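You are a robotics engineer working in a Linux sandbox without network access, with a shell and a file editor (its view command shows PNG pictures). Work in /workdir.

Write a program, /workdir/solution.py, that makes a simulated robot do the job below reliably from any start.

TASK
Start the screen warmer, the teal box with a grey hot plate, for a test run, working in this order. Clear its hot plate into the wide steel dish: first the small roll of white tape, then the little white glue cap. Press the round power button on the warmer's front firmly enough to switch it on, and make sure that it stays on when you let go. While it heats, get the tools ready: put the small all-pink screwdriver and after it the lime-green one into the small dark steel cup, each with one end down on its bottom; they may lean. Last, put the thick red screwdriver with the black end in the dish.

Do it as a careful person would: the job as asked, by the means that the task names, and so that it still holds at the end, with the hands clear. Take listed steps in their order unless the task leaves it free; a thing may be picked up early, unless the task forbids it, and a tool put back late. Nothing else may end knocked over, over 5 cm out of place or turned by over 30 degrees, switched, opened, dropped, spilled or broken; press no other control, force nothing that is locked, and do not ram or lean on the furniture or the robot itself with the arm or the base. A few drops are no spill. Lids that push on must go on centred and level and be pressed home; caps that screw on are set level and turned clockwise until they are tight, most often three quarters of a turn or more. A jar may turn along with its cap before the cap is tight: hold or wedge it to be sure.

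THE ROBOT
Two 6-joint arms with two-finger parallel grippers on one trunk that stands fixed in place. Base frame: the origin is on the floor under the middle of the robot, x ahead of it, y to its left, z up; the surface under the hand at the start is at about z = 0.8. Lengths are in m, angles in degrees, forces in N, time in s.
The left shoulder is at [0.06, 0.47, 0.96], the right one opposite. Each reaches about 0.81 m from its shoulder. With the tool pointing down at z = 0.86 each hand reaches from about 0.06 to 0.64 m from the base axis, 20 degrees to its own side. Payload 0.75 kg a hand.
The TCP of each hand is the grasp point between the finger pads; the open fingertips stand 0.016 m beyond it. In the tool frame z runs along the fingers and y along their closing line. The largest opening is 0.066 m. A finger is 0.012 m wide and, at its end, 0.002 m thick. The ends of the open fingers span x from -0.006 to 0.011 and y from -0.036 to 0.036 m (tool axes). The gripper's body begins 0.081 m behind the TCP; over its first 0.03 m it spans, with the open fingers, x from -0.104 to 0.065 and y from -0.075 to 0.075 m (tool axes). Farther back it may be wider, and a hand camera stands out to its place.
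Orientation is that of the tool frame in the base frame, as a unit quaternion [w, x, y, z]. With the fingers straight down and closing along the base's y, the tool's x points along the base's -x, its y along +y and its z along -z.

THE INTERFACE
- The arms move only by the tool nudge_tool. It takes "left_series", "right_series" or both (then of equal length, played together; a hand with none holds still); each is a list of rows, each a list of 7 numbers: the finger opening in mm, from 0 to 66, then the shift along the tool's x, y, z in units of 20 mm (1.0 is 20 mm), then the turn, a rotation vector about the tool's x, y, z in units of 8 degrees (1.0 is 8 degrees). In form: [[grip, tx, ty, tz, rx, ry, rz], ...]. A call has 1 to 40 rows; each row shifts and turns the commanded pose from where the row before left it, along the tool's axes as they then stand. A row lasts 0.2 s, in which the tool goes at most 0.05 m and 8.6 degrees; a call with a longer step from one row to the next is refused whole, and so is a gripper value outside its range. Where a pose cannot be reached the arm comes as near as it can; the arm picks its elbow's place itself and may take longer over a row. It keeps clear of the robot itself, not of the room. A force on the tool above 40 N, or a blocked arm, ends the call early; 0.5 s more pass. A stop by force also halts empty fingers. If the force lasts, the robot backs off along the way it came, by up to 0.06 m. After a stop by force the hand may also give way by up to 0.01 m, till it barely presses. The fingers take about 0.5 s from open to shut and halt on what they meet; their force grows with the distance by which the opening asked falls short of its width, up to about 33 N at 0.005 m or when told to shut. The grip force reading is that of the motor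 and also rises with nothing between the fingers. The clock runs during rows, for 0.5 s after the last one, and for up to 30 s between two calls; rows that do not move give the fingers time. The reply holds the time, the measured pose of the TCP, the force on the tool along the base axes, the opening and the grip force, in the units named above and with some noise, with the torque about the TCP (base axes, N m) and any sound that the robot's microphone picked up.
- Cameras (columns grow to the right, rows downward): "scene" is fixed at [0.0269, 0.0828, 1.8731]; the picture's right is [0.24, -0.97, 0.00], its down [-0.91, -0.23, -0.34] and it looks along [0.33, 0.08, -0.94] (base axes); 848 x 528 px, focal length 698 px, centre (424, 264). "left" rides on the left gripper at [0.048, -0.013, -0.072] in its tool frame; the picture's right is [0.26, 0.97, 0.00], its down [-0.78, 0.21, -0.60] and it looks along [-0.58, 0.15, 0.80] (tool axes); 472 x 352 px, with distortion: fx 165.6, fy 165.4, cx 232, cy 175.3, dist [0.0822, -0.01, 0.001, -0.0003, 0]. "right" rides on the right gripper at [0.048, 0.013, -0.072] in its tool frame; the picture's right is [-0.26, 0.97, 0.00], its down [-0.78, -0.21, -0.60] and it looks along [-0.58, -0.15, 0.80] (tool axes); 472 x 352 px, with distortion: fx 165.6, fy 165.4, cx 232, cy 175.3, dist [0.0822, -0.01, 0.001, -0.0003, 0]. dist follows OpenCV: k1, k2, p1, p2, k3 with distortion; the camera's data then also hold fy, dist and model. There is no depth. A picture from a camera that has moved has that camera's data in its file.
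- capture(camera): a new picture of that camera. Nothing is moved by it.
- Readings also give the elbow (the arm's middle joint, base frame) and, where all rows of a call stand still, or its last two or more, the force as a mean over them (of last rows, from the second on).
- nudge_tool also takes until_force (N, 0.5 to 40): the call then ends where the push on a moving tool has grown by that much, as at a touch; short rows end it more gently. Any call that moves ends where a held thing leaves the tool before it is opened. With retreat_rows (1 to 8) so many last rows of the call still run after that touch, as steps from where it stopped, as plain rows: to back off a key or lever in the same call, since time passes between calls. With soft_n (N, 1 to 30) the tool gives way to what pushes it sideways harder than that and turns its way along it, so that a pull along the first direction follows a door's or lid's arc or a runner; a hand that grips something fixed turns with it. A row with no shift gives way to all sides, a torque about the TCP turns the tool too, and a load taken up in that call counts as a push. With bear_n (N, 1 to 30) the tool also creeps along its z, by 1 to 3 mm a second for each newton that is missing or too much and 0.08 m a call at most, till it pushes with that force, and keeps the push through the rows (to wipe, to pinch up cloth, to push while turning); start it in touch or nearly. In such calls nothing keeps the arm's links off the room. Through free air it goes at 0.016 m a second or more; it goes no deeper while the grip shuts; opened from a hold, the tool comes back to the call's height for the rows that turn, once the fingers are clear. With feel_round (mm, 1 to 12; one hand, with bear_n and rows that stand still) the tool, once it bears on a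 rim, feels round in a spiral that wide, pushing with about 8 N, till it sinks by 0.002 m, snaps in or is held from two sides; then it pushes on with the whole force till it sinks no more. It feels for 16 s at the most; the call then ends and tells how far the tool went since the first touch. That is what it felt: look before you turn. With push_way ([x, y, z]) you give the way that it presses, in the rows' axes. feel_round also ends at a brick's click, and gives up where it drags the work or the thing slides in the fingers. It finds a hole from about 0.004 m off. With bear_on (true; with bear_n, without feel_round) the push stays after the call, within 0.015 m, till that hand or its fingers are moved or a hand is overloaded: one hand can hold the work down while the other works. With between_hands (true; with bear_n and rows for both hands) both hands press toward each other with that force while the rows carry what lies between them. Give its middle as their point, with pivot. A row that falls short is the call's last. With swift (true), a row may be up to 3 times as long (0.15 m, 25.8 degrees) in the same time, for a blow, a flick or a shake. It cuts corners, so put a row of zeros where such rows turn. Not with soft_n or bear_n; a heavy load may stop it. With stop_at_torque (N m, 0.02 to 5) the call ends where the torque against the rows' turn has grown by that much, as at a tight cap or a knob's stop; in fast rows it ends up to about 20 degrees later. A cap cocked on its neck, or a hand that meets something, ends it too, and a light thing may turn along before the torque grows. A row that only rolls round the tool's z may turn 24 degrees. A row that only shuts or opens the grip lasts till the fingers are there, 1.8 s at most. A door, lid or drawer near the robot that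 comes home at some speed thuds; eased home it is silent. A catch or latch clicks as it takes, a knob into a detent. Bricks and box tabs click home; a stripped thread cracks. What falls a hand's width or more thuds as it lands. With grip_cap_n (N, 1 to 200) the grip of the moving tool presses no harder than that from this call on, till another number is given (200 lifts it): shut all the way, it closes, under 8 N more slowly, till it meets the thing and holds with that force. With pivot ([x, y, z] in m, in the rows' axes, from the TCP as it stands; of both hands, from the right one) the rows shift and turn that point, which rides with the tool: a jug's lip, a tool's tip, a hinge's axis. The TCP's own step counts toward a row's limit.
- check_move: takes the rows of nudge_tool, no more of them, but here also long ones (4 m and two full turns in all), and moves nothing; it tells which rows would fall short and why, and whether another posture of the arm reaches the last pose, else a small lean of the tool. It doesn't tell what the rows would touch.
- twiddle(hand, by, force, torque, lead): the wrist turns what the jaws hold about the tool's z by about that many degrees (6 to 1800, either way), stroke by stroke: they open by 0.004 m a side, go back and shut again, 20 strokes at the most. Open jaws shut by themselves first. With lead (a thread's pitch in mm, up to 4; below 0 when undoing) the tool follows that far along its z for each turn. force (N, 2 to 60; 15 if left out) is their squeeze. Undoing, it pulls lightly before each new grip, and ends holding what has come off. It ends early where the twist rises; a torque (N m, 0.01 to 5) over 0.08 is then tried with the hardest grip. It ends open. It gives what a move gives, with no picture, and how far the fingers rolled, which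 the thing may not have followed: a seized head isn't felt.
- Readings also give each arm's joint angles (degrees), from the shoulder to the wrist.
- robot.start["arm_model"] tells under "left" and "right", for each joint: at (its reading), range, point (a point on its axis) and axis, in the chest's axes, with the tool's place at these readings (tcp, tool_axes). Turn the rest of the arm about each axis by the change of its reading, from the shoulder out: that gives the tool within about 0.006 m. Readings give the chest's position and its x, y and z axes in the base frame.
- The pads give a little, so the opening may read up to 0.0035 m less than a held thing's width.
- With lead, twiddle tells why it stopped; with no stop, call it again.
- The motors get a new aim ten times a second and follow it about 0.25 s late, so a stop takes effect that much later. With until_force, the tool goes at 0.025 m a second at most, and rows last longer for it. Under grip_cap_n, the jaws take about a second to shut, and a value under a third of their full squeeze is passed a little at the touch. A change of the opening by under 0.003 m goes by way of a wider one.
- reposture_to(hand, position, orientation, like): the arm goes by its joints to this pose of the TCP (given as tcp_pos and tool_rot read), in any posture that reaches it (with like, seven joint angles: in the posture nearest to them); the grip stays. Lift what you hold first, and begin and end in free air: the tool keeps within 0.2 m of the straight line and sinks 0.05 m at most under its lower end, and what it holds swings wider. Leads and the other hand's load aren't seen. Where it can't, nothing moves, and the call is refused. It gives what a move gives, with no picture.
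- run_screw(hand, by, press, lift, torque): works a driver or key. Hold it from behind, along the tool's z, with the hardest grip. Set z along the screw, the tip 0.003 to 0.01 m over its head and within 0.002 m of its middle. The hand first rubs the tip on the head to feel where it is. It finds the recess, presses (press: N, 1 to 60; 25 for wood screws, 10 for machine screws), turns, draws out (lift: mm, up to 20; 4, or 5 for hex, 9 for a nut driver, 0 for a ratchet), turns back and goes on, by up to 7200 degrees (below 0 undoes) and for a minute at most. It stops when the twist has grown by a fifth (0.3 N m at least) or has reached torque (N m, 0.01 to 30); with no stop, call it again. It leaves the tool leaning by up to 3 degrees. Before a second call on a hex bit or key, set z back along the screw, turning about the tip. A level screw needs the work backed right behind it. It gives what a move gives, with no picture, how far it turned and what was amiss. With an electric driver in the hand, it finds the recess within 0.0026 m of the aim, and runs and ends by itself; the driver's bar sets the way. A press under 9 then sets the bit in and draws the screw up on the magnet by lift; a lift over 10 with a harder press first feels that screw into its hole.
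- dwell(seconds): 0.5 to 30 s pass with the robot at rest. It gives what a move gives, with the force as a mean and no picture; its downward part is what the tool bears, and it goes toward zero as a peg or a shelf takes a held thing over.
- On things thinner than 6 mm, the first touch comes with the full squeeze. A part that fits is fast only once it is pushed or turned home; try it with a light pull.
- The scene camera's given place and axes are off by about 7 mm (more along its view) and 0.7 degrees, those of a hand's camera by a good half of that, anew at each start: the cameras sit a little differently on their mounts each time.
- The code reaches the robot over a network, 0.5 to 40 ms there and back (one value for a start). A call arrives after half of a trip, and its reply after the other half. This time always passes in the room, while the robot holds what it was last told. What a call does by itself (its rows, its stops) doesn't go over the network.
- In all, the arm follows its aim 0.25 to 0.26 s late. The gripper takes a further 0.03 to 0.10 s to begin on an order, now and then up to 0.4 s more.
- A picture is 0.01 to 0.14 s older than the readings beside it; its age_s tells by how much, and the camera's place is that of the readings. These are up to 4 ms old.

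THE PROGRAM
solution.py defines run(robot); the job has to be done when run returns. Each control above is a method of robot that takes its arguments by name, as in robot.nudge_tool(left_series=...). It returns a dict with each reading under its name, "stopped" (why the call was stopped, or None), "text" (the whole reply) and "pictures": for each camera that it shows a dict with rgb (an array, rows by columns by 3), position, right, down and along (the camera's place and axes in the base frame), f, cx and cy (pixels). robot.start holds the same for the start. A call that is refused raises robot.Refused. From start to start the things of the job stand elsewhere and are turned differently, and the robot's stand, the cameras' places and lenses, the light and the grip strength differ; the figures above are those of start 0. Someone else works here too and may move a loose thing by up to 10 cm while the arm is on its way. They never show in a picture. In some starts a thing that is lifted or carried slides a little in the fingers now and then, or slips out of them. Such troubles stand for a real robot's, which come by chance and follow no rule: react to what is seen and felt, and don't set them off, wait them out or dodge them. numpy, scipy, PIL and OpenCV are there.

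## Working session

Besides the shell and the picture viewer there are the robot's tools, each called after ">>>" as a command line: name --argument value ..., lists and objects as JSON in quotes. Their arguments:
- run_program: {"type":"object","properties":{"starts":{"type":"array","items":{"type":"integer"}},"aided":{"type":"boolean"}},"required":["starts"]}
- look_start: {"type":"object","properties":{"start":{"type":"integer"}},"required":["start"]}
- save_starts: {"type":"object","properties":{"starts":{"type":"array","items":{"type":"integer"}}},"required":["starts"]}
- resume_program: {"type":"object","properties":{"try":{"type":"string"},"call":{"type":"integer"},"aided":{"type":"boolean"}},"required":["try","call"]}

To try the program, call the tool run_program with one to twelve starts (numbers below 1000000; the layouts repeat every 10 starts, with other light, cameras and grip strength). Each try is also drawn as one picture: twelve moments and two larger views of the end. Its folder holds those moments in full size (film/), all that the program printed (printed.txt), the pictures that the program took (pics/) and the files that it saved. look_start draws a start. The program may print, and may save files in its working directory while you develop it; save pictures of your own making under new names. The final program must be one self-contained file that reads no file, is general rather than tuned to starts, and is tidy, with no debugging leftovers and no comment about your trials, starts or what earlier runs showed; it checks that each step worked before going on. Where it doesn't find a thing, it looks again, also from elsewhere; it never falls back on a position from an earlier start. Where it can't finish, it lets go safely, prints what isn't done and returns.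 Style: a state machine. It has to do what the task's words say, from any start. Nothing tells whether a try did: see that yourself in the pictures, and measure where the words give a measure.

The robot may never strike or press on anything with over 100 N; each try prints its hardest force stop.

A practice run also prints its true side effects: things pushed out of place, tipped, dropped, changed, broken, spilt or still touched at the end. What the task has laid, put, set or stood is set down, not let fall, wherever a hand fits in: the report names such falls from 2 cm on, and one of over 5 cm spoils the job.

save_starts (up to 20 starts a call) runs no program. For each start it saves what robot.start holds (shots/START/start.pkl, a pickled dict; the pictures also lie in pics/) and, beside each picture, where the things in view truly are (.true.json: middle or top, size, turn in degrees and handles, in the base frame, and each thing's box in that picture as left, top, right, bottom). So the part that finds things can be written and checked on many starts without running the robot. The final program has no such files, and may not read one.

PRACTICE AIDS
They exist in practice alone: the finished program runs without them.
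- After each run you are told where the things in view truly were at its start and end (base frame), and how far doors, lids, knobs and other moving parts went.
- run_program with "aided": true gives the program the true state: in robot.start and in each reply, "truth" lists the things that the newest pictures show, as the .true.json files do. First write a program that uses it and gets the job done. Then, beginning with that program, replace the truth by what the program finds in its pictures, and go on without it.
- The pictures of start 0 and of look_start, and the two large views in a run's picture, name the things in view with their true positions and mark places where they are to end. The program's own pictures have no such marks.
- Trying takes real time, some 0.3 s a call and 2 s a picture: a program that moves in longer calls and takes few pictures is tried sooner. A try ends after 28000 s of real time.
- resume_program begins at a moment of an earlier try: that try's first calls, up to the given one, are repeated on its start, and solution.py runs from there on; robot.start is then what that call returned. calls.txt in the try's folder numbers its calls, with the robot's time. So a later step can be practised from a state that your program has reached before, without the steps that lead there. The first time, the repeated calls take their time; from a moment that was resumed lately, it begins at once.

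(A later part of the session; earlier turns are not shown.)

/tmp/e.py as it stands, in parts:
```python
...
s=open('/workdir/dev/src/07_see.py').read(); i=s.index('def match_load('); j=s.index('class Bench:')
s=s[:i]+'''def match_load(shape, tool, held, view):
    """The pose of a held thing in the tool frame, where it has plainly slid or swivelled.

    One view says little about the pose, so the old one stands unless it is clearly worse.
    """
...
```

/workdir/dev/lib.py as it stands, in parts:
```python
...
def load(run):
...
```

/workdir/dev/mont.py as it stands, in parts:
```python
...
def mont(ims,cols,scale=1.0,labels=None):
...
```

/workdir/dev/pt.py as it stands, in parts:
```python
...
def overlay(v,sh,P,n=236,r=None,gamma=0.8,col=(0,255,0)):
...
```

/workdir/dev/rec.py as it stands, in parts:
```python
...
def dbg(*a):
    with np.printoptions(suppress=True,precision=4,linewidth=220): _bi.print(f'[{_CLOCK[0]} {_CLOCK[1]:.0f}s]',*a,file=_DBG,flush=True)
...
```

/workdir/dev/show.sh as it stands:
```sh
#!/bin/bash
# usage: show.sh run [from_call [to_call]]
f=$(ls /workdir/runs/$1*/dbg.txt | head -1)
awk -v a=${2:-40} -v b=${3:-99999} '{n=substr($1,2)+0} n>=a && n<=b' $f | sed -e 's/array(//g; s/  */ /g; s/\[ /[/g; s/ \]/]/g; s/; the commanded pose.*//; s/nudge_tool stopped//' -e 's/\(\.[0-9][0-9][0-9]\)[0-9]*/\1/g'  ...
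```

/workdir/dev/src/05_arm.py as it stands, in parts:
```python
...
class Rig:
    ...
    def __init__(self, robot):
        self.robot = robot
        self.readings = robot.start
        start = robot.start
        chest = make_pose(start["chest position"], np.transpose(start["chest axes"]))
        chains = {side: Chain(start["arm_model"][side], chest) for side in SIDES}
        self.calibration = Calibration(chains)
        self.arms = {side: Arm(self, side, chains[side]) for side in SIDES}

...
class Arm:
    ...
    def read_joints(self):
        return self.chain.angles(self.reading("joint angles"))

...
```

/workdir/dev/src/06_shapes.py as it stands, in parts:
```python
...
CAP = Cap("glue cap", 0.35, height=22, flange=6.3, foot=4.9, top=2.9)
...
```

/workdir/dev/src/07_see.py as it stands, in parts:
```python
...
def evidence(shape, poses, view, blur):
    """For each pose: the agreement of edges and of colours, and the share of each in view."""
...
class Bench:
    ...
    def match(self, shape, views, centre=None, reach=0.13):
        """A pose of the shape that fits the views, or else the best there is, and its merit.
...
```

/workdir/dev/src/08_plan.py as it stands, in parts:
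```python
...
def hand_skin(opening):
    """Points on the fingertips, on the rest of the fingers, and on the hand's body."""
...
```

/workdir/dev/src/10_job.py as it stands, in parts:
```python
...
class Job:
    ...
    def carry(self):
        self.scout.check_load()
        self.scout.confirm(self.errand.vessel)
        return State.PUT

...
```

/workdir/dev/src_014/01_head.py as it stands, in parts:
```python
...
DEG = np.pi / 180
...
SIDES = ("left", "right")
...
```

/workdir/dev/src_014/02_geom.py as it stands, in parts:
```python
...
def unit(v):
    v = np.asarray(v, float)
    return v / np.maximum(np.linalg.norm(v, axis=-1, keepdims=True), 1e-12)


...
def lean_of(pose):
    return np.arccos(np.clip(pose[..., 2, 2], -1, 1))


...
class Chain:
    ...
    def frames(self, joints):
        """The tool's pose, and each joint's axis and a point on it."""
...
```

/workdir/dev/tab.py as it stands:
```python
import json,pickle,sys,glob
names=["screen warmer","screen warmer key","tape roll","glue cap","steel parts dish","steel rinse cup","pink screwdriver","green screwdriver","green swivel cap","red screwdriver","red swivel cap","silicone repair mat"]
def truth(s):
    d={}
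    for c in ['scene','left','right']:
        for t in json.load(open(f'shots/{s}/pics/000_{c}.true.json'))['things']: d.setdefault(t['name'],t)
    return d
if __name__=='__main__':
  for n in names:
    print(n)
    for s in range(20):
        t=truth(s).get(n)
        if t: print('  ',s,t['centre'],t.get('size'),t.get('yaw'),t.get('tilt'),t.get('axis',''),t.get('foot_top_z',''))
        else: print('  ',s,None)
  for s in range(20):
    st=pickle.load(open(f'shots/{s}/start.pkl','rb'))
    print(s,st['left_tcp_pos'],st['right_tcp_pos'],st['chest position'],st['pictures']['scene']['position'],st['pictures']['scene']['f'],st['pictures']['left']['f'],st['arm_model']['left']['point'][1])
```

```bash
cd /workdir && cat dev/pt.py dev/mont.py dev/truth.py
```

```text
import tab
def rod(sh,c,s,h,slope=0):
    A=axis_axes((h+180)*DEG,(90-slope)*DEG); return make_pose(np.array(c)+A[:,2]*(sh.length/2-s*MM),A)
def nominal(st):
    I=np.eye(3); cup=tab.truth(st%10)['steel rinse cup']['centre']
    return {WARMER:make_pose((0.39,0.65,0.842),rotation(np.pi*UP)),DISH:make_pose((0.595,-0.019,0.821),I),CUP:make_pose(cup,I),TAPE:make_pose((0.425,0.58,0.891),I),CAP:make_pose((0.355,0.58,0.895),I),
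      PINK:rod(PINK,(0.498,-0.232,0.806),51,-97,1),GREEN:rod(GREEN,(0.383,0.239,0.807),54.5,36,3.2),RED:rod(RED,(0.499,0.164,0.808),63.5,-14,1),BUTTON:make_pose((0.309,0.57,0.837),axis_axes(np.pi,np.pi/2))}
def overlay(v,sh,P,n=236,r=None,gamma=0.8,col=(0,255,0)):
    p=P[:3,3]; u=v.project(p); r=r or max(sh.radius,sh.length/2)*1.4+0.008; k=r/v.pixel_size(p)
    M=np.array([[2*k/n,0,u[0]-k],[0,2*k/n,u[1]-k]])
    im=cv2.warpAffine(shown(v,gamma),M,(n,n),flags=cv2.INTER_CUBIC|cv2.WARP_INVERSE_MAP)
    cam=(v.position-p)@P[:3,:3]
    if sh.round:
        S=rotation(heading_of(cam)*UP); P=make_pose(p,P[:3,:3]@S); cam=cam@S
    m=sh.marks['edge']; f=np.maximum(*(np.sum(m[:,j]*(cam-m[:,0]),1) for j in(2,3)))>0
    for q in (v.project(carry(P,m[f,0]))-M[:,2])/M[0,0]:
        if 0<=q[0]<n-1 and 0<=q[1]<n-1: im[int(q[1]):int(q[1])+2,int(q[0]):int(q[0])+2]=col
    return im
import cv2,numpy as np,pickle,sys
def mont(ims,cols,scale=1.0,labels=None):
    ims=[cv2.resize(i,None,fx=scale,fy=scale,interpolation=cv2.INTER_CUBIC if scale>1 else cv2.INTER_AREA) for i in ims]
    h=max(i.shape[0] for i in ims); w=max(i.shape[1] for i in ims)
    rows=(len(ims)+cols-1)//cols; M=np.zeros((rows*h,cols*w,3),np.uint8)
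    for k,i in enumerate(ims):
        if i.ndim==2: i=np.dstack([i]*3)
        i=np.ascontiguousarray(i)
        if labels: cv2.putText(i,str(labels[k]),(3,14),0,0.5,(255,255,0),1,cv2.LINE_AA)
        M[k//cols*h:k//cols*h+i.shape[0],k%cols*w:k%cols*w+i.shape[1]]=i
    return M
def wr(name,rgb): cv2.imwrite(f'/workdir/view/{name}.png',rgb[...,::-1] if rgb.ndim==3 else rgb)
exec(open('/workdir/dev/lib.py').read())
d=pickle.load(open(glob.glob(f'/workdir/runs/{sys.argv[1]}*/log.pkl')[0],'rb')); pat=sys.argv[2].split(','); a,b=map(int,sys.argv[3:5]); last={}
for i,(n,k,r) in enumerate(d['calls']):
    if a<=i+1<=b:
        for t in r.get('truth',[]):
            if any(p in t['name'] for p in pat):
                s=(t['centre'],t.get('tilt'),t.get('yaw'),t.get('foot_top_z'),t.get('now'))
                if last.get(t['name'])!=s: print(i+1,t['name'][:12],*s)
                last[t['name']]=s
```

```bash
cd /workdir && cat > /tmp/a.py <<'E'
exec(open('/workdir/dev/replay.py').read())
ims=[];lab=[]
for run,idx in (('016_start102',[17,18,19,20,26,27]),('015_start73',[17,18,19,20,26,27]),('016_start104',[39,44,45,50,55,56])):
    d,vs,rig=load(run)
    P=[p for n,p,q,i in d['stash'] if n=='glue cap' and q>0.45 and lean_of(p)<0.1][0]
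    for i in idx:
        ims.append(overlay(vs[i],CAP,P,n=200,r=0.035,gamma=1.0)); a,s=evidence(CAP,P[None],vs[i],0)[...,0]; lab.append(f'{i} {a[0]:.2f}/{s[0]:.2f} {a[1]:.2f}/{s[1]:.2f}')
wr('a',mont(ims,6,labels=lab))
E
python3 /tmp/a.py
```

```text
(no output)
```

View /workdir/view/a.png

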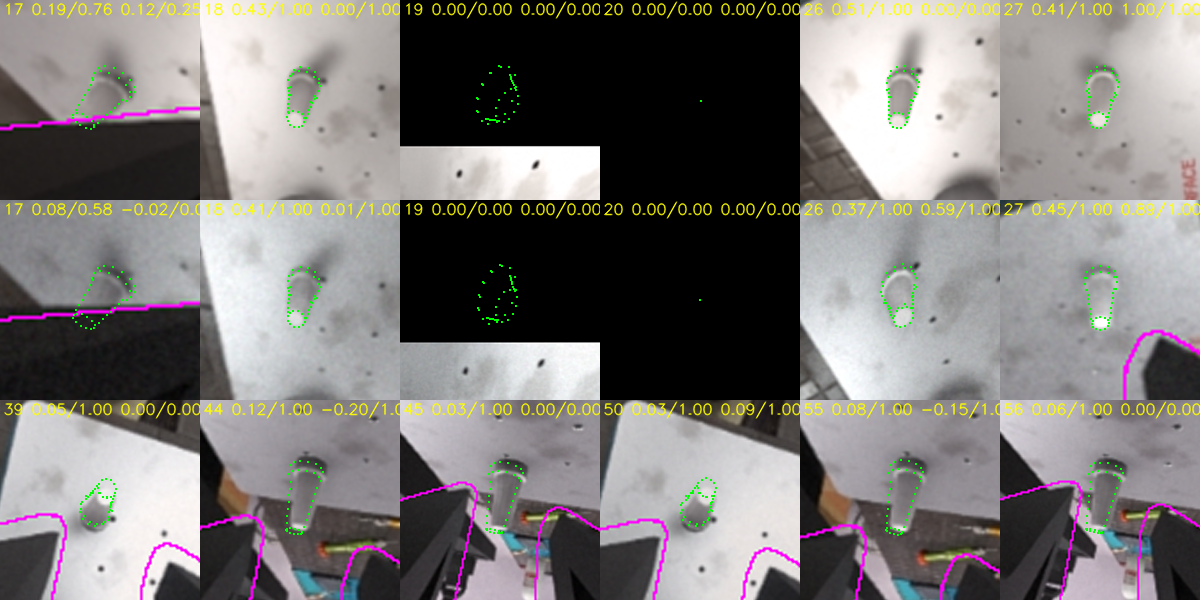

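```bash
cd /workdir && python3 - <<'E'
import glob,re
for f in sorted(glob.glob('runs/01[03456]_*/dbg.txt')):
    st=None;g=None;t=None
    for l in open(f):
        if '=====' in l: st=l.split('=====')[1].strip()
        if st=='PICK glue cap':
            if ' grasp ' in l: g=re.sub(r'\s+',' ',l.split('grasp')[1].split('place')[0]); t=''
            if 'touch' in l or 'eased' in l: t+=re.sub(r'\s+',' ',l.split(']',1)[1].split(']')[0])
            if 'gripped' in l: print(f.split('/')[1],g,t,'|',re.sub(r'(\.\d{4})\d+',r'\1',l.split('gripped')[1].strip()))
E
grep -h -A12 '"glue cap"' shots/0/pics/*scene*.true.json | tr -d ' \n' | cut -c1-400
```

```text
010_start2  [ 3.4031 40.4264 -143.0936]   | 0.0114 0.0126 12.8
010_start3  [ 3.9556 50.3793 72.4033]   | 0.0115 0.0126 14.5
010_start4  [ 3.8873 40.7249 159.1105]   | 0.0115 0.0126 12.7
010_start5  [ 3.9548 39.5696 115.5645]   | 0.0115 0.0126 13.6
013_start13  [ 3.96 51.5587 146.279 ]   | 0.0114 0.0126 13.3
013_start6  [ 3.96 50.8027 108.4801]   | 0.0116 0.0126 13.5
013_start7  [ 3.96 36.7382 151.8317]   | 0.0121 0.0126 13.2
013_start8  [ 3.96 52.2074 141.5371]   | 0.0124 0.0126 15.2
013_start9  [ 3.9476 49.7285 103.0377]   | 0.0114 0.0126 14.0
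014_start21  [ 3.96 50.9925 112.9638]   | 0.0115 0.0126 13.3
014_start26  [ 3.304 40.8082 178.751 ]   | 0.0125 0.0126 16.2
014_start28  [ 3.96 53.0612 138.4064]   | 0.0 0.0126 1.2
014_start28  [ 3.952 37.9869 -43.1808]   | 0.0122 0.0126 11.8
014_start30  [ 3.9584 51.1101 142.8466]   | 0.0117 0.0126 13.8
014_start47  [ 3.96 50.5632 52.6741]   | 0.0116 0.0126 14.0
014_start55  [ 3.9552 50.4015 128.5219]   | 0.0122 0.0126 14.3
015_start26  [ 3.9599 37.1324 156.1789]   touch [-0.1369 -0.5729 -0.1817 | 0.0067 0.0126 25.6
015_start26  [ 3.9599 37.1324 156.1789]   touch [-0.2108 0.6477 -0.0705 | 0.0066 0.0126 24.2
015_start26  [ 0.8184 45.0199 100.5187]   touch [-0.0024 1.0389 -0.0788 | 0.0115 0.0126 14.0
015_start30  [ 3.96 36.7272 84.4365]   touch [0.6577 0.3991 0.2215 | 0.0125 0.0126 11.7
015_start62  [ 3.96 51.3815 136.8094]   touch [ 0.6605 -0.6443 0.7516 | 0.0124 0.0126 14.3
015_start73  [ 3.9599 51.3732 129.8999]   touch [ 0.512 0.4421 -0.4666 | 0.0116 0.0126 13.1
015_start84  [ 3.96 51.465 154.4272]   touch [-0.8353 -0.7438 -0.67  | 0.0054 0.0126 12.4
015_start84  [ 3.96 51.465 154.4272]   touch [ 0.0899 -0.0742 0.2126 | 0.0115 0.0126 12.7
015_start99  [ 3.9586 35.654 173.3942]   touch [ 0.7809 -0.698 0.8388 | 0.012 0.0126 13.8
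016_start101  [ 1.2585 51.9163 146.1753]   touch [ 0.1702 -0.1172 0.9741 | 0.0118 0.0126 12.3
016_start101  [ -4.2493 118.0389 0.3628]   touch [ 1.2891 0.2595 -1.0108 | 0.0118 0.0126 11.4
016_start102  [ 1.3751 51.2378 148.4336]   touch [-0.9381 -0.1123 0.5935 | 0.0116 0.0126 12.9
016_start102  [ -6.4668 129.5667 0.0378]   touch [ 0.8244 0.6995 -1.3709 | 0.0116 0.0126 14.3
016_start103  [ 1.3748 44.7088 -135.3363]   touch [-0.1875 0.9407 0.0128 | 0.0123 0.0126 12.7
016_start104  [ -0.3492 51.0001 -106.5997]   touch [-0.7354 -0.659 -1.3057 | 0.0 0.0126 0.3
016_start104  [ -4.6224 120.2407 -0.0138]   touch [-0.5903 0.0677 -0.9986 | 0.0116 0.0126 13.1
016_start105  [ 1.3751 42.6047 -96.8961]   touch [0.1554 0.1671 0.297  | 0.0118 0.0126 13.5
016_start105  [ 1.3751 42.6047 -96.8961]   touch [ 0.5474 -0.3291 -0.3288 | 0.0118 0.0126 13.0
{"time_s":0.0,"things":[{"name":"taperoll","centre":[0.425,0.58,0.891],"size":[0.033,0.033,0.014],"yaw":-90.0,"tilt":0,"foot_top_z":[0.884,0.898],"box":[166,164,190,186]},{"name":"steelpartsdish","centre":[0.595,-0.019,0.821],"size":[0.15,0.146,0.042],"yaw":-90.0,"tilt":0,"foot_top_z":[0.8,0.842],"box":[521,139,612,222]},{"name":"gluecap","centre":[0.355,0.58,0.895],"size":[0.013,0.013,0.022],"yaw
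```

```bash
cd /workdir && grep -n -B12 -A6 STOPPED runs/016_start105/dbg.txt | sed -e 's/array(//g; s/  */ /g' | cut -c1-260; echo; grep -n -B14 -A6 STOPPED runs/016_start101/dbg.txt | sed -e 's/array(//g; s/  */ /g' | cut -c1-260
```

```text
1-[0 0s] ===== SURVEY tape roll
2-[0 0s] INJECT plan [('glue cap', 9), ('red screwdriver', 28), ('tape roll', 47)]
3:[1 1s] STOPPED nudge_tool stopped in row 3 (right hand): the force on the tool passed its limit at 40 N (the readings are from after the stop); the commanded pose is now the measured one
4-[1 1s] SETBACK the right arm stopped in row 3 (right hand): the force on the tool passed its limit at 40 N (the readings are from after the stop); the commanded pose is now the measured one
5-[1 1s] ===== RECOVER tape roll
6-[6 8s] ===== NEXT tape roll
7-[6 8s] ===== SURVEY tape roll
8-[7 15s] moved right [ 0.1614 -0.6873 1.08 ] [ 2.6344 -2.2259 12.6 -1.723 0.2822 -0.4181]
9-[8 20s] moved left [0.1616 0.6877 1.08 ] [0.6224 1.8019 2.3 0.7994 0.2376 0.0664]

367-[315 751s] gone? steel cup 0.47 105
368-[315 751s] gone? pink screwdriver 0.52 105
369-[315 751s] gone? lime-green screwdriver 0.46 105
370-[315 751s] gone? red screwdriver 0.36 105
371-[315 751s] ===== FIND glue cap
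372-[315 751s] viewpoint left 0.07 [0.3016 0.4742 0.8814] [ 0.0552 -0.2007 -0.9781]
373-[316 760s] moved left [0.3016 0.4742 0.8814] [ 11.0094 36.2229 -18.56 8.8011 5.2942 13.6042]
374-[319 762s] viewpoint left 0.01 [0.3048 0.4725 0.8721] [ 0.2713 0.2191 -0.9372]
375-[320 768s] moved left [0.3048 0.4725 0.8721] [16.6501 24.7744 -6.8739 7.5733 -2.5339 10.9114]
376-[322 768s] match glue cap on None 0.16 ([0.3483, 0.4984, 0.8037]), [ 0.12, -0.99, -0.09])) [106, 107, 108]
377-[322 768s] match glue cap on screen warmer 0.18 ([0.4256, 0.5389, 0.888 ]), [-0.59, -0.79, 0.17])) [106, 107, 108]
378-[322 768s] match glue cap on steel dish 0.0 None [106, 107, 108]
379-[322 768s] match glue cap on steel cup 0.0 None [106, 107, 108]
380-[322 768s] viewpoint left 0.0 [0.4229 0.5434 0.9566] [-0.0733 -0.3439 -0.9361]
381:[323 774s] STOPPED nudge_tool stopped in row 22 (left hand): the force on the tool passed its limit at 40 N (the readings are from after the stop); the commanded pose is now the measured one
382-[323 774s] SETBACK the left arm stopped in row 22 (left hand): the force on the tool passed its limit at 40 N (the readings are from after the stop); the commanded pose is now the measured one
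383-[323 774s] ===== RECOVER glue cap
384-[328 781s] ===== NEXT glue cap
385-[328 781s] ===== FINISH glue cap
386-[329 787s] moved left [0.1614 0.6875 1.08 ] [ 1.6097 1.9945 -2.1921 0.1615 1.4018 -0.1055]
387-[329 787s] cpu 162.49480141100003
```

```bash
cd /workdir && cat > /tmp/a.py <<'E'
exec(open('/workdir/dev/replay.py').read())
d,vs,rig=load('016_start105')
s=d['start']; print(s['right_joint angles'],s['right_force'],s['right_tcp_pos'],s['left_joint angles'])
for i in range(0,7):
    n,k,r=d['calls'][i]; print(i+1,n,len(k.get('right_series',[])),r['right_joint angles'],r['right_force'],r['right_tcp_pos'])
print(np.round(d['calls'][0][1]['right_series'][:5],2))
d,vs,rig=load('016_start101')
for i in range(290,328):
    n,k,r=d['calls'][i]
    if n!='capture': print(i+1,n,len(k.get('left_series',[])),r['left_joint angles'],r['left_force'],r['left_tcp_pos'],r['left_opening'])
print(d['calls'][315][2]['text'][:600])
E
python3 /tmp/a.py; bash dev/show.sh 016_start101 270 316 'step|load|in place|gone' | head -50
```

```text
[64.1, 42.0, 0.0, 29.8, 0.0, 109.0, 64.0] [0.8, -0.1, -0.3] [0.2902, 0.0042, 1.0367] [8.8, -8.4, 0.0, 91.5, -0.1, 97.4, 8.7]
1 nudge_tool 31 [63.0, 41.1, 0.0, 30.3, -0.1, 108.6, 63.1] [-14.6, -29.4, -13.6] [0.2993, -0.0012, 1.0421]
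2 dwell 0 [63.0, 41.2, 0.0, 30.3, 0.0, 108.6, 63.1] [-12.2, -24.2, -10.6] [0.2991, -0.0009, 1.0422]
3 nudge_tool 2 [63.0, 41.2, 0.0, 30.3, -0.1, 108.4, 63.1] [-1.3, -3.5, -2.5] [0.2992, -0.0002, 1.0419]
4 nudge_tool 3 [63.0, 41.2, 0.0, 30.3, -0.1, 108.4, 63.1] [-2.2, -3.3, -2.7] [0.2992, -0.0002, 1.042]
5 nudge_tool 3 [63.0, 44.2, 0.0, 21.7, 0.0, 113.8, 63.1] [-12.8, -24.5, -12.3] [0.299, -0.0002, 1.0561]
6 nudge_tool 9 [63.1, 41.7, 0.0, 17.6, -0.1, 120.6, 63.4] [9.6, 19.5, 6.6] [0.2878, -0.0223, 1.0977]
7 nudge_tool 33 [-66.1, -22.2, 0.0, 110.9, 0.9, 92.8, -1.6] [7.2, -11.2, 6.0] [0.1588, -0.6851, 1.0674]
[[66.   -0.32 -0.26 -0.83 -0.27 -0.13  0.04]
 [66.   -0.99 -0.74 -0.2   0.01 -0.01  0.17]
 [66.   -1.47 -1.2  -0.3   0.01 -0.02  0.26]
 [66.   -1.4  -1.27 -0.29  0.01 -0.01  0.26]
 [66.   -1.34 -1.33 -0.28  0.01 -0.01  0.27]]
291 nudge_tool 10 [-15.7, -5.0, 0.0, 114.8, -5.5, 52.6, 9.8] [-12.6, -1.4, -2.4] [0.4177, 0.5866, 0.973] 0.066
293 nudge_tool 11 [-24.2, 7.2, 0.0, 100.7, -15.7, 60.0, 48.4] [-12.6, -5.9, -3.1] [0.4295, 0.6878, 0.9689] 0.066
295 nudge_tool 14 [-24.8, -24.4, 0.0, 136.8, 8.2, 48.4, -29.7] [12.4, 4.4, 0.5] [0.3174, 0.5655, 0.9562] 0.066
297 nudge_tool 20 [-4.9, -8.6, 0.0, 121.8, -23.3, 72.4, 109.8] [-12.0, 1.5, -2.5] [0.3288, 0.5688, 0.9627] 0.066
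300 nudge_tool 33 [-8.2, -0.1, 0.0, 131.8, 25.8, 46.6, -96.6] [1.9, -0.4, 6.9] [0.3647, 0.4499, 0.8715] 0.066
302 nudge_tool 21 [14.9, -3.7, 0.0, 136.6, -29.7, 36.0, 68.5] [2.0, -0.2, 6.6] [0.3733, 0.4468, 0.8744] 0.066
305 nudge_tool 28 [-29.5, -38.3, 0.0, 162.3, 47.2, 39.1, 94.8] [-3.6, -0.4, 8.4] [0.2714, 0.4834, 0.9069] 0.066
306 nudge_tool 2 [-29.5, -38.2, 0.0, 162.3, 47.6, 38.8, 94.8] [-7.2, -1.0, 4.7] [0.272, 0.484, 0.9073] 0.066
307 nudge_tool 3 [-29.4, -38.2, 0.0, 162.3, 47.8, 38.6, 94.7] [-2.1, 3.5, 1.6] [0.2725, 0.4839, 0.9073] 0.0271
308 nudge_tool 10 [-29.5, -38.2, 0.0, 162.6, 48.0, 38.6, 94.0] [-0.2, -0.3, 7.7] [0.2716, 0.4833, 0.9059] 0.0271
310 dwell 0 [-29.6, -38.2, 0.0, 162.7, 48.0, 38.6, 93.9] [-0.6, -0.4, 7.4] [0.2712, 0.4832, 0.9055] 0.0271
311 nudge_tool 2 [-29.6, -38.0, 0.0, 162.6, 48.3, 38.4, 93.9] [-9.6, -3.7, 1.4] [0.2716, 0.4838, 0.9053] 0.0271
312 nudge_tool 3 [-29.6, -38.0, 0.0, 162.6, 48.3, 38.4, 93.9] [-10.2, -2.6, 1.6] [0.2719, 0.484, 0.9055] 0.0271
313 nudge_tool 3 [-31.9, -38.0, 0.0, 160.2, 54.6, 41.0, 88.5] [-2.8, -5.3, -6.3] [0.2885, 0.4864, 0.9282] 0.0271
314 nudge_tool 9 [-34.2, -38.0, 0.0, 153.9, 60.4, 46.6, 86.1] [-5.6, -5.7, -5.3] [0.3164, 0.4919, 0.9772] 0.0271
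316 nudge_tool 38 [-10.2, -15.4, 0.0, 142.4, 24.5, 55.6, -116.0] [-9.8, -0.2, -1.9] [0.2863, 0.4408, 0.8971] 0.0271
317 nudge_tool 2 [-10.2, -15.4, 0.0, 142.3, 24.5, 55.6, -115.9] [-3.1, -2.9, -1.1] [0.2866, 0.441, 0.8974] 0.0271
318 nudge_tool 3 [-10.2, -15.4, 0.0, 142.3, 24.5, 55.6, -115.8] [-1.7, -1.9, -0.9] [0.2868, 0.441, 0.8974] 0.066
320 nudge_tool 25 [10.3, -21.3, 0.0, 150.6, -10.1, 36.9, 43.5] [0.8, -0.6, 7.3] [0.2876, 0.45, 0.8786] 0.066
323 nudge_tool 25 [-10.1, 15.4, 0.0, 103.6, 2.7, 72.2, -88.1] [14.7, 1.5, 3.2] [0.4164, 0.524, 0.8921] 0.0651
324 dwell 0 [-10.0, 15.4, 0.0, 103.7, 2.6, 72.2, -87.8] [11.3, 1.6, 2.0] [0.4159, 0.5241, 0.8918] 0.0622
325 nudge_tool 2 [-10.0, 15.3, 0.0, 103.8, 2.6, 72.3, -87.6] [14.2, 2.5, 0.1] [0.4152, 0.5238, 0.8917] 0.0658
326 nudge_tool 3 [-10.0, 15.3, 0.0, 103.8, 2.6, 72.3, -87.6] [12.1, 1.2, -2.1] [0.4151, 0.5238, 0.8917] 0.0658
327 nudge_tool 3 [-10.1, 13.8, 0.0, 102.6, 2.1, 74.9, -87.0] [0.7, -0.3, -9.3] [0.415, 0.5261, 0.9082] 0.066
328 nudge_tool 9 [-10.1, 10.9, 0.0, 98.3, 2.0, 82.0, -86.9] [0.1, 0.4, -9.2] [0.4155, 0.5264, 0.9485] 0.066
clock: 759.6
left_tcp_pos: [0.2863, 0.4408, 0.8971]
left_tool_rot: [0.145, 0.704, 0.688, -0.098]
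left_force: [-9.8, -0.2, -1.9]
left_wrist_torque: [-0.01, -0.15, 0.09]
left_opening: 0.0271
left_grip_force: 0.0
left_joint angles: [-10.2, -15.4, 0.0, 142.4, 24.5, 55.6, -116.0]
left_elbow: [0.0378, 0.4662, 1.2652]
right_tcp_pos: [0.166, -0.6795, 1.0861]
right_tool_rot: [0.027, 0.516, 0.856, 0.029]
right_force: [-0.3, -1.8, 0.7]
right_wrist_torque: [-0.04, 0.01, 0.01]
right_opening: 0.066
right_grip_force: 0.1
right_joint angles: [-66.9, -23.8, 0.0, 108.6, 4.4, 94.6, -4.4]
right_elbow: [0.0341, -0
[272 638s] ===== NEXT glue cap
[273 638s] ===== FIND glue cap
[273 638s] viewpoint right 0.27 [0.528 0.008 0.886] [0.615 0.183 -0.766]
[275 649s] moved right [0.528 0.008 0.886] [0.312 0.449 -1.558 -0.140 0.118 0.198]
[276 649s] viewpoint right 0.08 [0.570 -0.028 0.882] [0.266 0.584 -0.766]
[278 662s] moved right [0.570 -0.028 0.882] [0.872 1.869 4.868 0.535 -0.172 -0.546]
[280 662s] match glue cap on steel dish 0.2 ([0.592, 0.028 , 0.825]), [0., 0., 1.])) [88, 89, 90]
[280 662s] match glue cap on None 0.37 ([0.544, -0.083 , 0.809]), [0., 0., 1.])) [88, 89, 90]
[280 662s] match glue cap on screen warmer 0.0 None [88, 89, 90]
[280 662s] match glue cap on steel cup 0.0 None [88, 89, 90]
[280 662s] viewpoint right 0.38 [0.518 -0.070 0.893] [0.470 -0.106 -0.876]
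[281 670s] moved right [0.518 -0.070 0.893] [-0.794 -2.878 -1.802 -0.534 -0.12 0.166]
[282 670s] viewpoint right 0.01 [0.536 -0.087 0.885] [0.205 0.295 -0.932]
[283 674s] moved right [0.536 -0.087 0.885] [1.981 1.132 0.057 0.300 0.397 0.205]
[285 674s] match glue cap on None 0.3 ([0.497, -0.109, 0.802]), [1. , -0.04, -0.04])) [89, 91, 92, 93]
[285 674s] match glue cap on screen warmer 0.0 None [89, 91, 92, 93]
[285 674s] match glue cap on steel dish 0.2 ([0.585, 0.029, 0.818]), [0.65, 0.75, -0.14])) [89, 91, 92, 93]
[285 674s] match glue cap on steel cup 0.13 ([0.428, 0.046, 0.809]), [0., 0., 1.])) [89, 91, 92, 93]
[285 674s] viewpoint left 0.0 [0.346 0.696 0.969] [0.270 -0.133 -0.953]
[286 687s] moved right [0.161 -0.687 1.08] [-1.834 -0.116 -2.166 -0.408 1.571 -0.145]
[287 691s] moved left [0.346 0.696 0.969] [-7.040 1.366 2.809 0.309 -0.091 0.581]
[288 691s] viewpoint left 0.0 [0.346 0.589 0.969] [0.297 -0.057 -0.953]
[289 694s] moved left [0.346 0.589 0.969] [-2.197 -1.135 1.269 -0.416 0.022 0.209]
[290 694s] viewpoint left 0.0 [0.421 0.584 0.969] [0.274 0.128 -0.952]
[291 696s] moved left [0.421 0.584 0.969] [1.732 -0.617 -4.020 -0.045 0.106 -0.304]
[292 696s] viewpoint left 0.0 [0.429 0.686 0.969] [0.112 0.280 -0.953]
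[293 699s] moved left [0.429 0.686 0.969] [-1.439 0.526 1.068 0.139 0.044 -0.472]
[294 699s] match glue cap on screen warmer 0.14 ([0.323, 0.567, 0.890]), [-0.11, -0.99, -0.04])) [94, 95, 96, 97]
[294 699s] viewpoint left 0.0 [0.319 0.563 0.959] [0.354 0.017 -0.935]
[295 706s] moved left [0.319 0.563 0.959] [-0.494 -0.172 0.986 -0.491 0.252 0.666]
[296 706s] viewpoint left 0.01 [0.328 0.564 0.959] [-0.108 0.336 -0.935]
[297 711s] moved left [0.328 0.564 0.959] [-0.525 -0.663 -2.034 -0.164 0.543 -0.878]
[299 711s] match glue cap on screen warmer 0.14 ([0.326, 0.545, 0.892]), [0., 0., 1.])) [98, 99, 100]
[299 711s] match glue cap on None 0.18 ([0.371, 0.447, 0.804]), [-0.99, 0.14, 0.08])) [98, 99, 100]
[299 711s] match glue cap on steel dish 0.0 None [98, 99, 100]
[299 711s] match glue cap on steel cup 0.0 None [98, 99, 100]
[299 711s] viewpoint left 0.01 [0.366 0.450 0.874] [0.136 -0.319 -0.937]
[300 721s] moved left [0.366 0.450 0.874] [-1.965 1.810 0.539 0.073 0.263 1.035]
[301 721s] viewpoint left 0.01 [0.370 0.442 0.873] [0.292 0.192 -0.936]
[302 726s] moved left [0.370 0.442 0.873] [-2.332 -3.821 -0.452 -0.648 0.575 -0.862]
[304 726s] match glue cap on None 0.36 ([0.305, 0.477, 0.803]), [-0.94, 0.3 , -0.14])) [99, 101, 102, 103]
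[304 726s] ===== PICK glue cap
[304 726s] plans [3.1 3.21]
[304 726s] grasp [-2.212 63.497 0.137] place [7.276 42.338 101.344 90. -29.016]
[305 739s] moved left [0.266 0.49 0.857] [-9.363 6.122 -53.990 0.681 2.635 2.088]
[309 744s] follow glue cap 0.07 [-3.819 -3.802 -0.251] 104
[309 744s] SETBACK the glue cap is no longer where it was
[309 744s] ===== RECOVER glue cap
[314 751s] ===== NEXT glue cap
[315 751s] ===== FIND glue cap
```

```bash
cd /workdir && cat > /tmp/a.py <<'E'
exec(open('/workdir/dev/replay.py').read())
import re
d,vs,rig=load('016_start101')
print(d['start']['arm_model']['left']['range'])
for i in (304,305,307,312,313,315,319):
    r=d['calls'][i][2]; print(i+1,[k for k in r if not k.startswith(('left_','right_'))],[l for l in r['text'].split('\n') if not re.match(r'(left_|right_|chest|clock)',l) and not l.startswith('truth')][:3])
seen={}
for f in sorted(glob.glob('runs/01[03456]_*/log.pkl')):
    d=pickle.load(open(f,'rb'))
    for i,(n,k,r) in enumerate(d['calls']):
        for l in r['text'].split('\n'):
            if not re.match(r'(left_|right_|chest|clock|truth)',l): seen.setdefault(re.sub(r'-?[\d.]+','#',l)[:200],[]).append((f.split('/')[1],i+1))
for k,v in seen.items(): print(len(v),v[:3],k)
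E
python3 /tmp/a.py
```

```text
[[-175.0, 175.0], [-104.0, 70.0], [0.0, 0.0], [2.0, 178.0], [-175.0, 175.0], [-105.0, 126.0], [-175.0, 175.0]]
305 ['stopped', 'text', 'clock', 'left hand out of reach, approached as far as the arm can', "left joints allow a turn about the tool's z of", 'chest position', 'chest axes', 'truth'] ["left hand out of reach, approached as far as the arm can: row 24 (row 24: the arm would meet the robot's body; short by 0.014 m and 1.0 degrees)", "left joints allow a turn about the tool's z of: [270.0, 0.0]"]
306 ['stopped', 'text', 'clock', "left joints allow a turn about the tool's z of", 'chest position', 'chest axes', 'truth'] ["left joints allow a turn about the tool's z of: [270.0, 0.0]"]
308 ['stopped', 'text', 'clock', 'left hand out of reach, approached as far as the arm can', "left joints allow a turn about the tool's z of", 'chest position', 'chest axes', 'truth'] ["left hand out of reach, approached as far as the arm can: row 1 (row 1: the arm would meet the robot's body; short by 0.004 m and 1.0 degrees)", "left joints allow a turn about the tool's z of: [270.0, 0.0]"]
313 ['stopped', 'text', 'clock', "left joints allow a turn about the tool's z of", 'chest position', 'chest axes', 'truth'] ["left joints allow a turn about the tool's z of: [260.0, -80.0]"]
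314 ['stopped', 'text', 'clock', "left joints allow a turn about the tool's z of", 'chest position', 'chest axes', 'truth'] ["left joints allow a turn about the tool's z of: [260.0, -90.0]"]
316 ['stopped', 'text', 'clock', "left joints allow a turn about the tool's z of", 'chest position', 'chest axes', 'truth'] ["left joints allow a turn about the tool's z of: [60.0, -290.0]"]
320 ['stopped', 'text', 'clock', "left joints allow a turn about the tool's z of", 'chest position', 'chest axes', 'truth'] ["left joints allow a turn about the tool's z of: [220.0, -130.0]"]
1268 [('010_start2', 2), ('010_start2', 4), ('010_start2', 5)] right joints allow a turn about the tool's z of: [#, #]
213 [('010_start2', 2), ('010_start2', 3), ('010_start2', 4)] stops so far: #
1 [('010_start2', 2)] stopped in row # (right hand): the arm was blocked; the commanded pose is now the measured one
1 [('010_start2', 4)] right hand out of reach, approached as far as the arm can: row # (row #: joint #, # at its end (# is at the shoulder); short by # m and # degrees)
4611 [('010_start2', 9), ('010_start2', 28), ('010_start2', 30)] left joints allow a turn about the tool's z of: [#, #]
3065 [('010_start2', 10), ('010_start2', 12), ('010_start2', 14)] taken
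29 [('010_start2', 168), ('010_start3', 167), ('010_start4', 139)] heard: click
482 [('010_start3', 123), ('010_start3', 124), ('010_start3', 125)] stops so far: #, the hardest at # N
5 [('010_start3', 123), ('010_start3', 127), ('010_start3', 132)] stopped in row # (left hand): the force on the tool passed its limit at # N (the readings are from after the stop); the commanded pose is now the measured one
5 [('016_start101', 200), ('016_start102', 119), ('016_start104', 375)] heard: thud
4 [('016_start101', 305), ('016_start101', 308), ('016_start102', 214)] left hand out of reach, approached as far as the arm can: row # (row #: the arm would meet the robot's body; short by # m and # degrees)
1 [('016_start104', 301)] heard: thud, thud
1 [('016_start105', 1)] stopped in row # (right hand): the force on the tool passed its limit at # N (the readings are from after the stop); the commanded pose is now the measured one
```

```bash
cd /workdir && cat > /tmp/a.py <<'E'
exec(open('/workdir/dev/replay.py').read())
for run,cs in (('016_start101',(305,308)),('016_start102',(212,213,214,215,216,217))):
    d,vs,rig=load(run)
    for c in cs:
        n,k,r=d['calls'][c-1]
        if n=='capture': continue
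        rig.readings=r; a=rig.arms['left']; j=a.read_joints(); T,ax,pts=a.chain.frames(j)
        body=carry(T,hand_skin(0.03)[2])
        u=unit(pts[2]-pts[1]); s=np.clip((body-pts[1])@u,0,0.306); du=np.linalg.norm(body-pts[1]-s[:,None]*u,axis=1).min()
        print(run,c,(j/DEG).round(),'tcp',T[:3,3],'wrist',pts[4],'elbow',pts[2],'body-axis',np.linalg.norm((body-pts[1])[:,:2],axis=1).min().round(3),'body-upper',du.round(3),[v for kk,v in r.items() if 'reach' in kk])
# distribution over all good moves
R=[]
for f in sorted(glob.glob('runs/01[3456]_*/log.pkl')):
    d=pickle.load(open(f,'rb'))
    for i,(n,k,r) in enumerate(d['calls']):
        if n=='nudge_tool':
            for s in SIDES:
                if s+'_series' in k: R.append((r[s+'_joint angles'][3],f.split('/')[1],i+1,r[s+'_joint angles']))
R.sort(reverse=True)
for r in R[:14]: print(r)
E
python3 /tmp/a.py; bash dev/show.sh 016_start102 205 240 'step|load|in place|gone' | head -30
```

```text
016_start101 305 [-30. -38. 162.  47.  39.  95.] tcp [0.2711 0.4832 0.9068] wrist [0.1554 0.524  1.0645] elbow [-0.0611  0.4015  1.2321] body-axis 0.052 body-upper 0.069 ["row 24 (row 24: the arm would meet the robot's body; short by 0.014 m and 1.0 degrees)"]
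016_start101 308 [-30. -38. 163.  48.  39.  94.] tcp [0.2715 0.4833 0.9059] wrist [0.1547 0.5236 1.063 ] elbow [-0.0607  0.4017  1.2324] body-axis 0.051 body-upper 0.069 ["row 1 (row 1: the arm would meet the robot's body; short by 0.004 m and 1.0 degrees)"]
016_start102 214 [-63. -18. 161.  52.  57.  50.] tcp [0.236  0.5262 0.8751] wrist [0.1262 0.6007 1.0244] elbow [0.0445 0.4398 1.264 ] body-axis 0.076 body-upper 0.079 ["row 19 (row 19: the arm would meet the robot's body; short by 0.009 m and 0.0 degrees)"]
016_start102 216 [  9. -22. 151. -23.  40.  69.] tcp [0.2861 0.4859 0.8838] wrist [0.2348 0.4427 1.0719] elbow [0.0045 0.4787 1.2607] body-axis 0.119 body-upper 0.138 []
(170.5, '016_start102', 373, [-63.6, -3.3, 0.0, 170.5, 103.1, 49.9, -159.7])
(170.4, '016_start102', 372, [-63.6, -3.3, 0.0, 170.4, 103.2, 49.8, -160.1])
(170.3, '016_start102', 374, [-63.1, -3.3, 0.0, 170.3, 103.2, 49.5, -159.2])
(170.1, '016_start102', 344, [-64.0, -2.4, 0.0, 170.1, 103.7, 50.3, -160.9])
(170.1, '016_start102', 343, [-64.4, -2.4, 0.0, 170.1, 103.2, 50.4, -160.7])
(170.0, '016_start102', 345, [-64.0, -2.3, 0.0, 170.0, 103.4, 50.4, -160.6])
(169.8, '014_start30', 153, [-67.5, 1.1, 0.0, 169.8, 107.3, 51.4, -167.2])
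(169.8, '013_start7', 139, [-66.7, 0.9, 0.0, 169.8, 100.6, 52.1, -167.5])
(169.7, '016_start103', 157, [-63.4, 1.0, 0.0, 169.7, 106.1, 52.2, -167.7])
(169.7, '015_start62', 148, [-67.7, 2.4, 0.0, 169.7, 104.7, 54.7, -168.4])
(169.7, '014_start55', 145, [-64.1, -2.6, 0.0, 169.7, 107.2, 47.4, -166.6])
(169.6, '016_start104', 271, [-63.0, -2.7, 0.0, 169.6, 107.0, 49.1, -166.1])
(169.6, '015_start99', 143, [-68.2, -1.9, 0.0, 169.6, 106.1, 47.5, -167.4])
(169.6, '015_start84', 163, [-64.0, -2.1, 0.0, 169.6, 106.1, 49.5, -166.8])
[205 502s] moved left [0.422 0.585 0.970] [-0.634 1.310 -3.650 -0.043 0.749 -0.279]
[206 502s] viewpoint left 0.0 [0.430 0.688 0.970] [0.112 0.280 -0.953]
[207 504s] moved left [0.430 0.688 0.970] [-1.337 3.041 0.341 -0.057 -0.036 0.288]
[208 504s] match glue cap on screen warmer 0.16 ([0.326, 0.564, 0.890]), [-0.13, -0.99, -0.01])) [74, 75, 76, 77]
[208 504s] viewpoint left 0.0 [0.322 0.560 0.958] [0.352 0.013 -0.935]
[209 512s] moved left [0.322 0.560 0.958] [0.365 -2.364 -0.028 0.108 -0.257 0.034]
[210 512s] viewpoint left 0.01 [0.330 0.561 0.958] [-0.101 0.336 -0.936]
[211 517s] moved left [0.330 0.561 0.958] [-2.406 1.406 -2.488 -0.651 1.311 -0.043]
[213 517s] match glue cap on screen warmer 0.18 ([0.336, 0.547, 0.887]), [-1. , -0.06, -0.02])) [78, 79, 80]
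[213 517s] match glue cap on None 0.24 ([0.285, 0.491, 0.813]), [0., 0., 1.])) [78, 79, 80]
[213 517s] match glue cap on steel dish 0.0 None [78, 79, 80]
[213 517s] match glue cap on steel cup 0.0 None [78, 79, 80]
[213 517s] viewpoint left 0.04 [0.233 0.529 0.862] [0.546 -0.338 -0.766]
[214 525s] moved left [0.233 0.529 0.862] [-4.668 0.357 -12.737 0.958 1.101 1.111]
[215 525s] viewpoint left 0.01 [0.284 0.485 0.881] [0.259 0.238 -0.936]
[216 530s] moved left [0.284 0.485 0.881] [-4.199 3.046 -2.662 1.374 -0.036 2.31]
[218 530s] match glue cap on None 0.19 ([0.254, 0.435, 0.812]), [0., 0., 1.])) [79, 81, 82, 83]
[218 530s] match glue cap on screen warmer 0.12 ([0.329, 0.548 , 0.894]), [0., 0., 1.])) [79, 81, 82, 83]
[218 530s] match glue cap on steel dish 0.0 None [79, 81, 82, 83]
[218 530s] match glue cap on steel cup 0.0 None [79, 81, 82, 83]
[219 539s] moved left [0.161 0.687 1.08] [-0.372 -10.727 11.632 1.619 -2.282 -2.222]
[220 539s] match glue cap on None 0.32 ([0.568, 0.100, 0.811]), [0., 0., 1.])) [84]
[220 539s] match glue cap on screen warmer 0.0 None [84]
[220 539s] match glue cap on steel dish 0.31 ([0.554, -0.058, 0.824]), [0., 0., 1.])) [84]
[220 539s] match glue cap on steel cup 0.37 ([0.434 , 0.085, 0.815]), [0., 0., 1.])) [84]
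[220 539s] viewpoint left 0.06 [0.440 0.096 0.904] [-0.257 -0.160 -0.952]
[221 550s] moved left [0.440 0.096 0.904] [-0.946 -2.840 -17.878 -0.732 2.017 -0.714]
[222 550s] viewpoint left 0.04 [0.419 0.094 0.905] [0.198 -0.274 -0.940]
[223 554s] moved left [0.419 0.094 0.905] [3.082 -3.697 5.086 -0.515 -0.368 0.433]
[225 554s] match glue cap on steel cup 0.25 ([0.403, 0.096, 0.81]), [-0.57, -0.82, -0.04])) [85, 86, 87]
```

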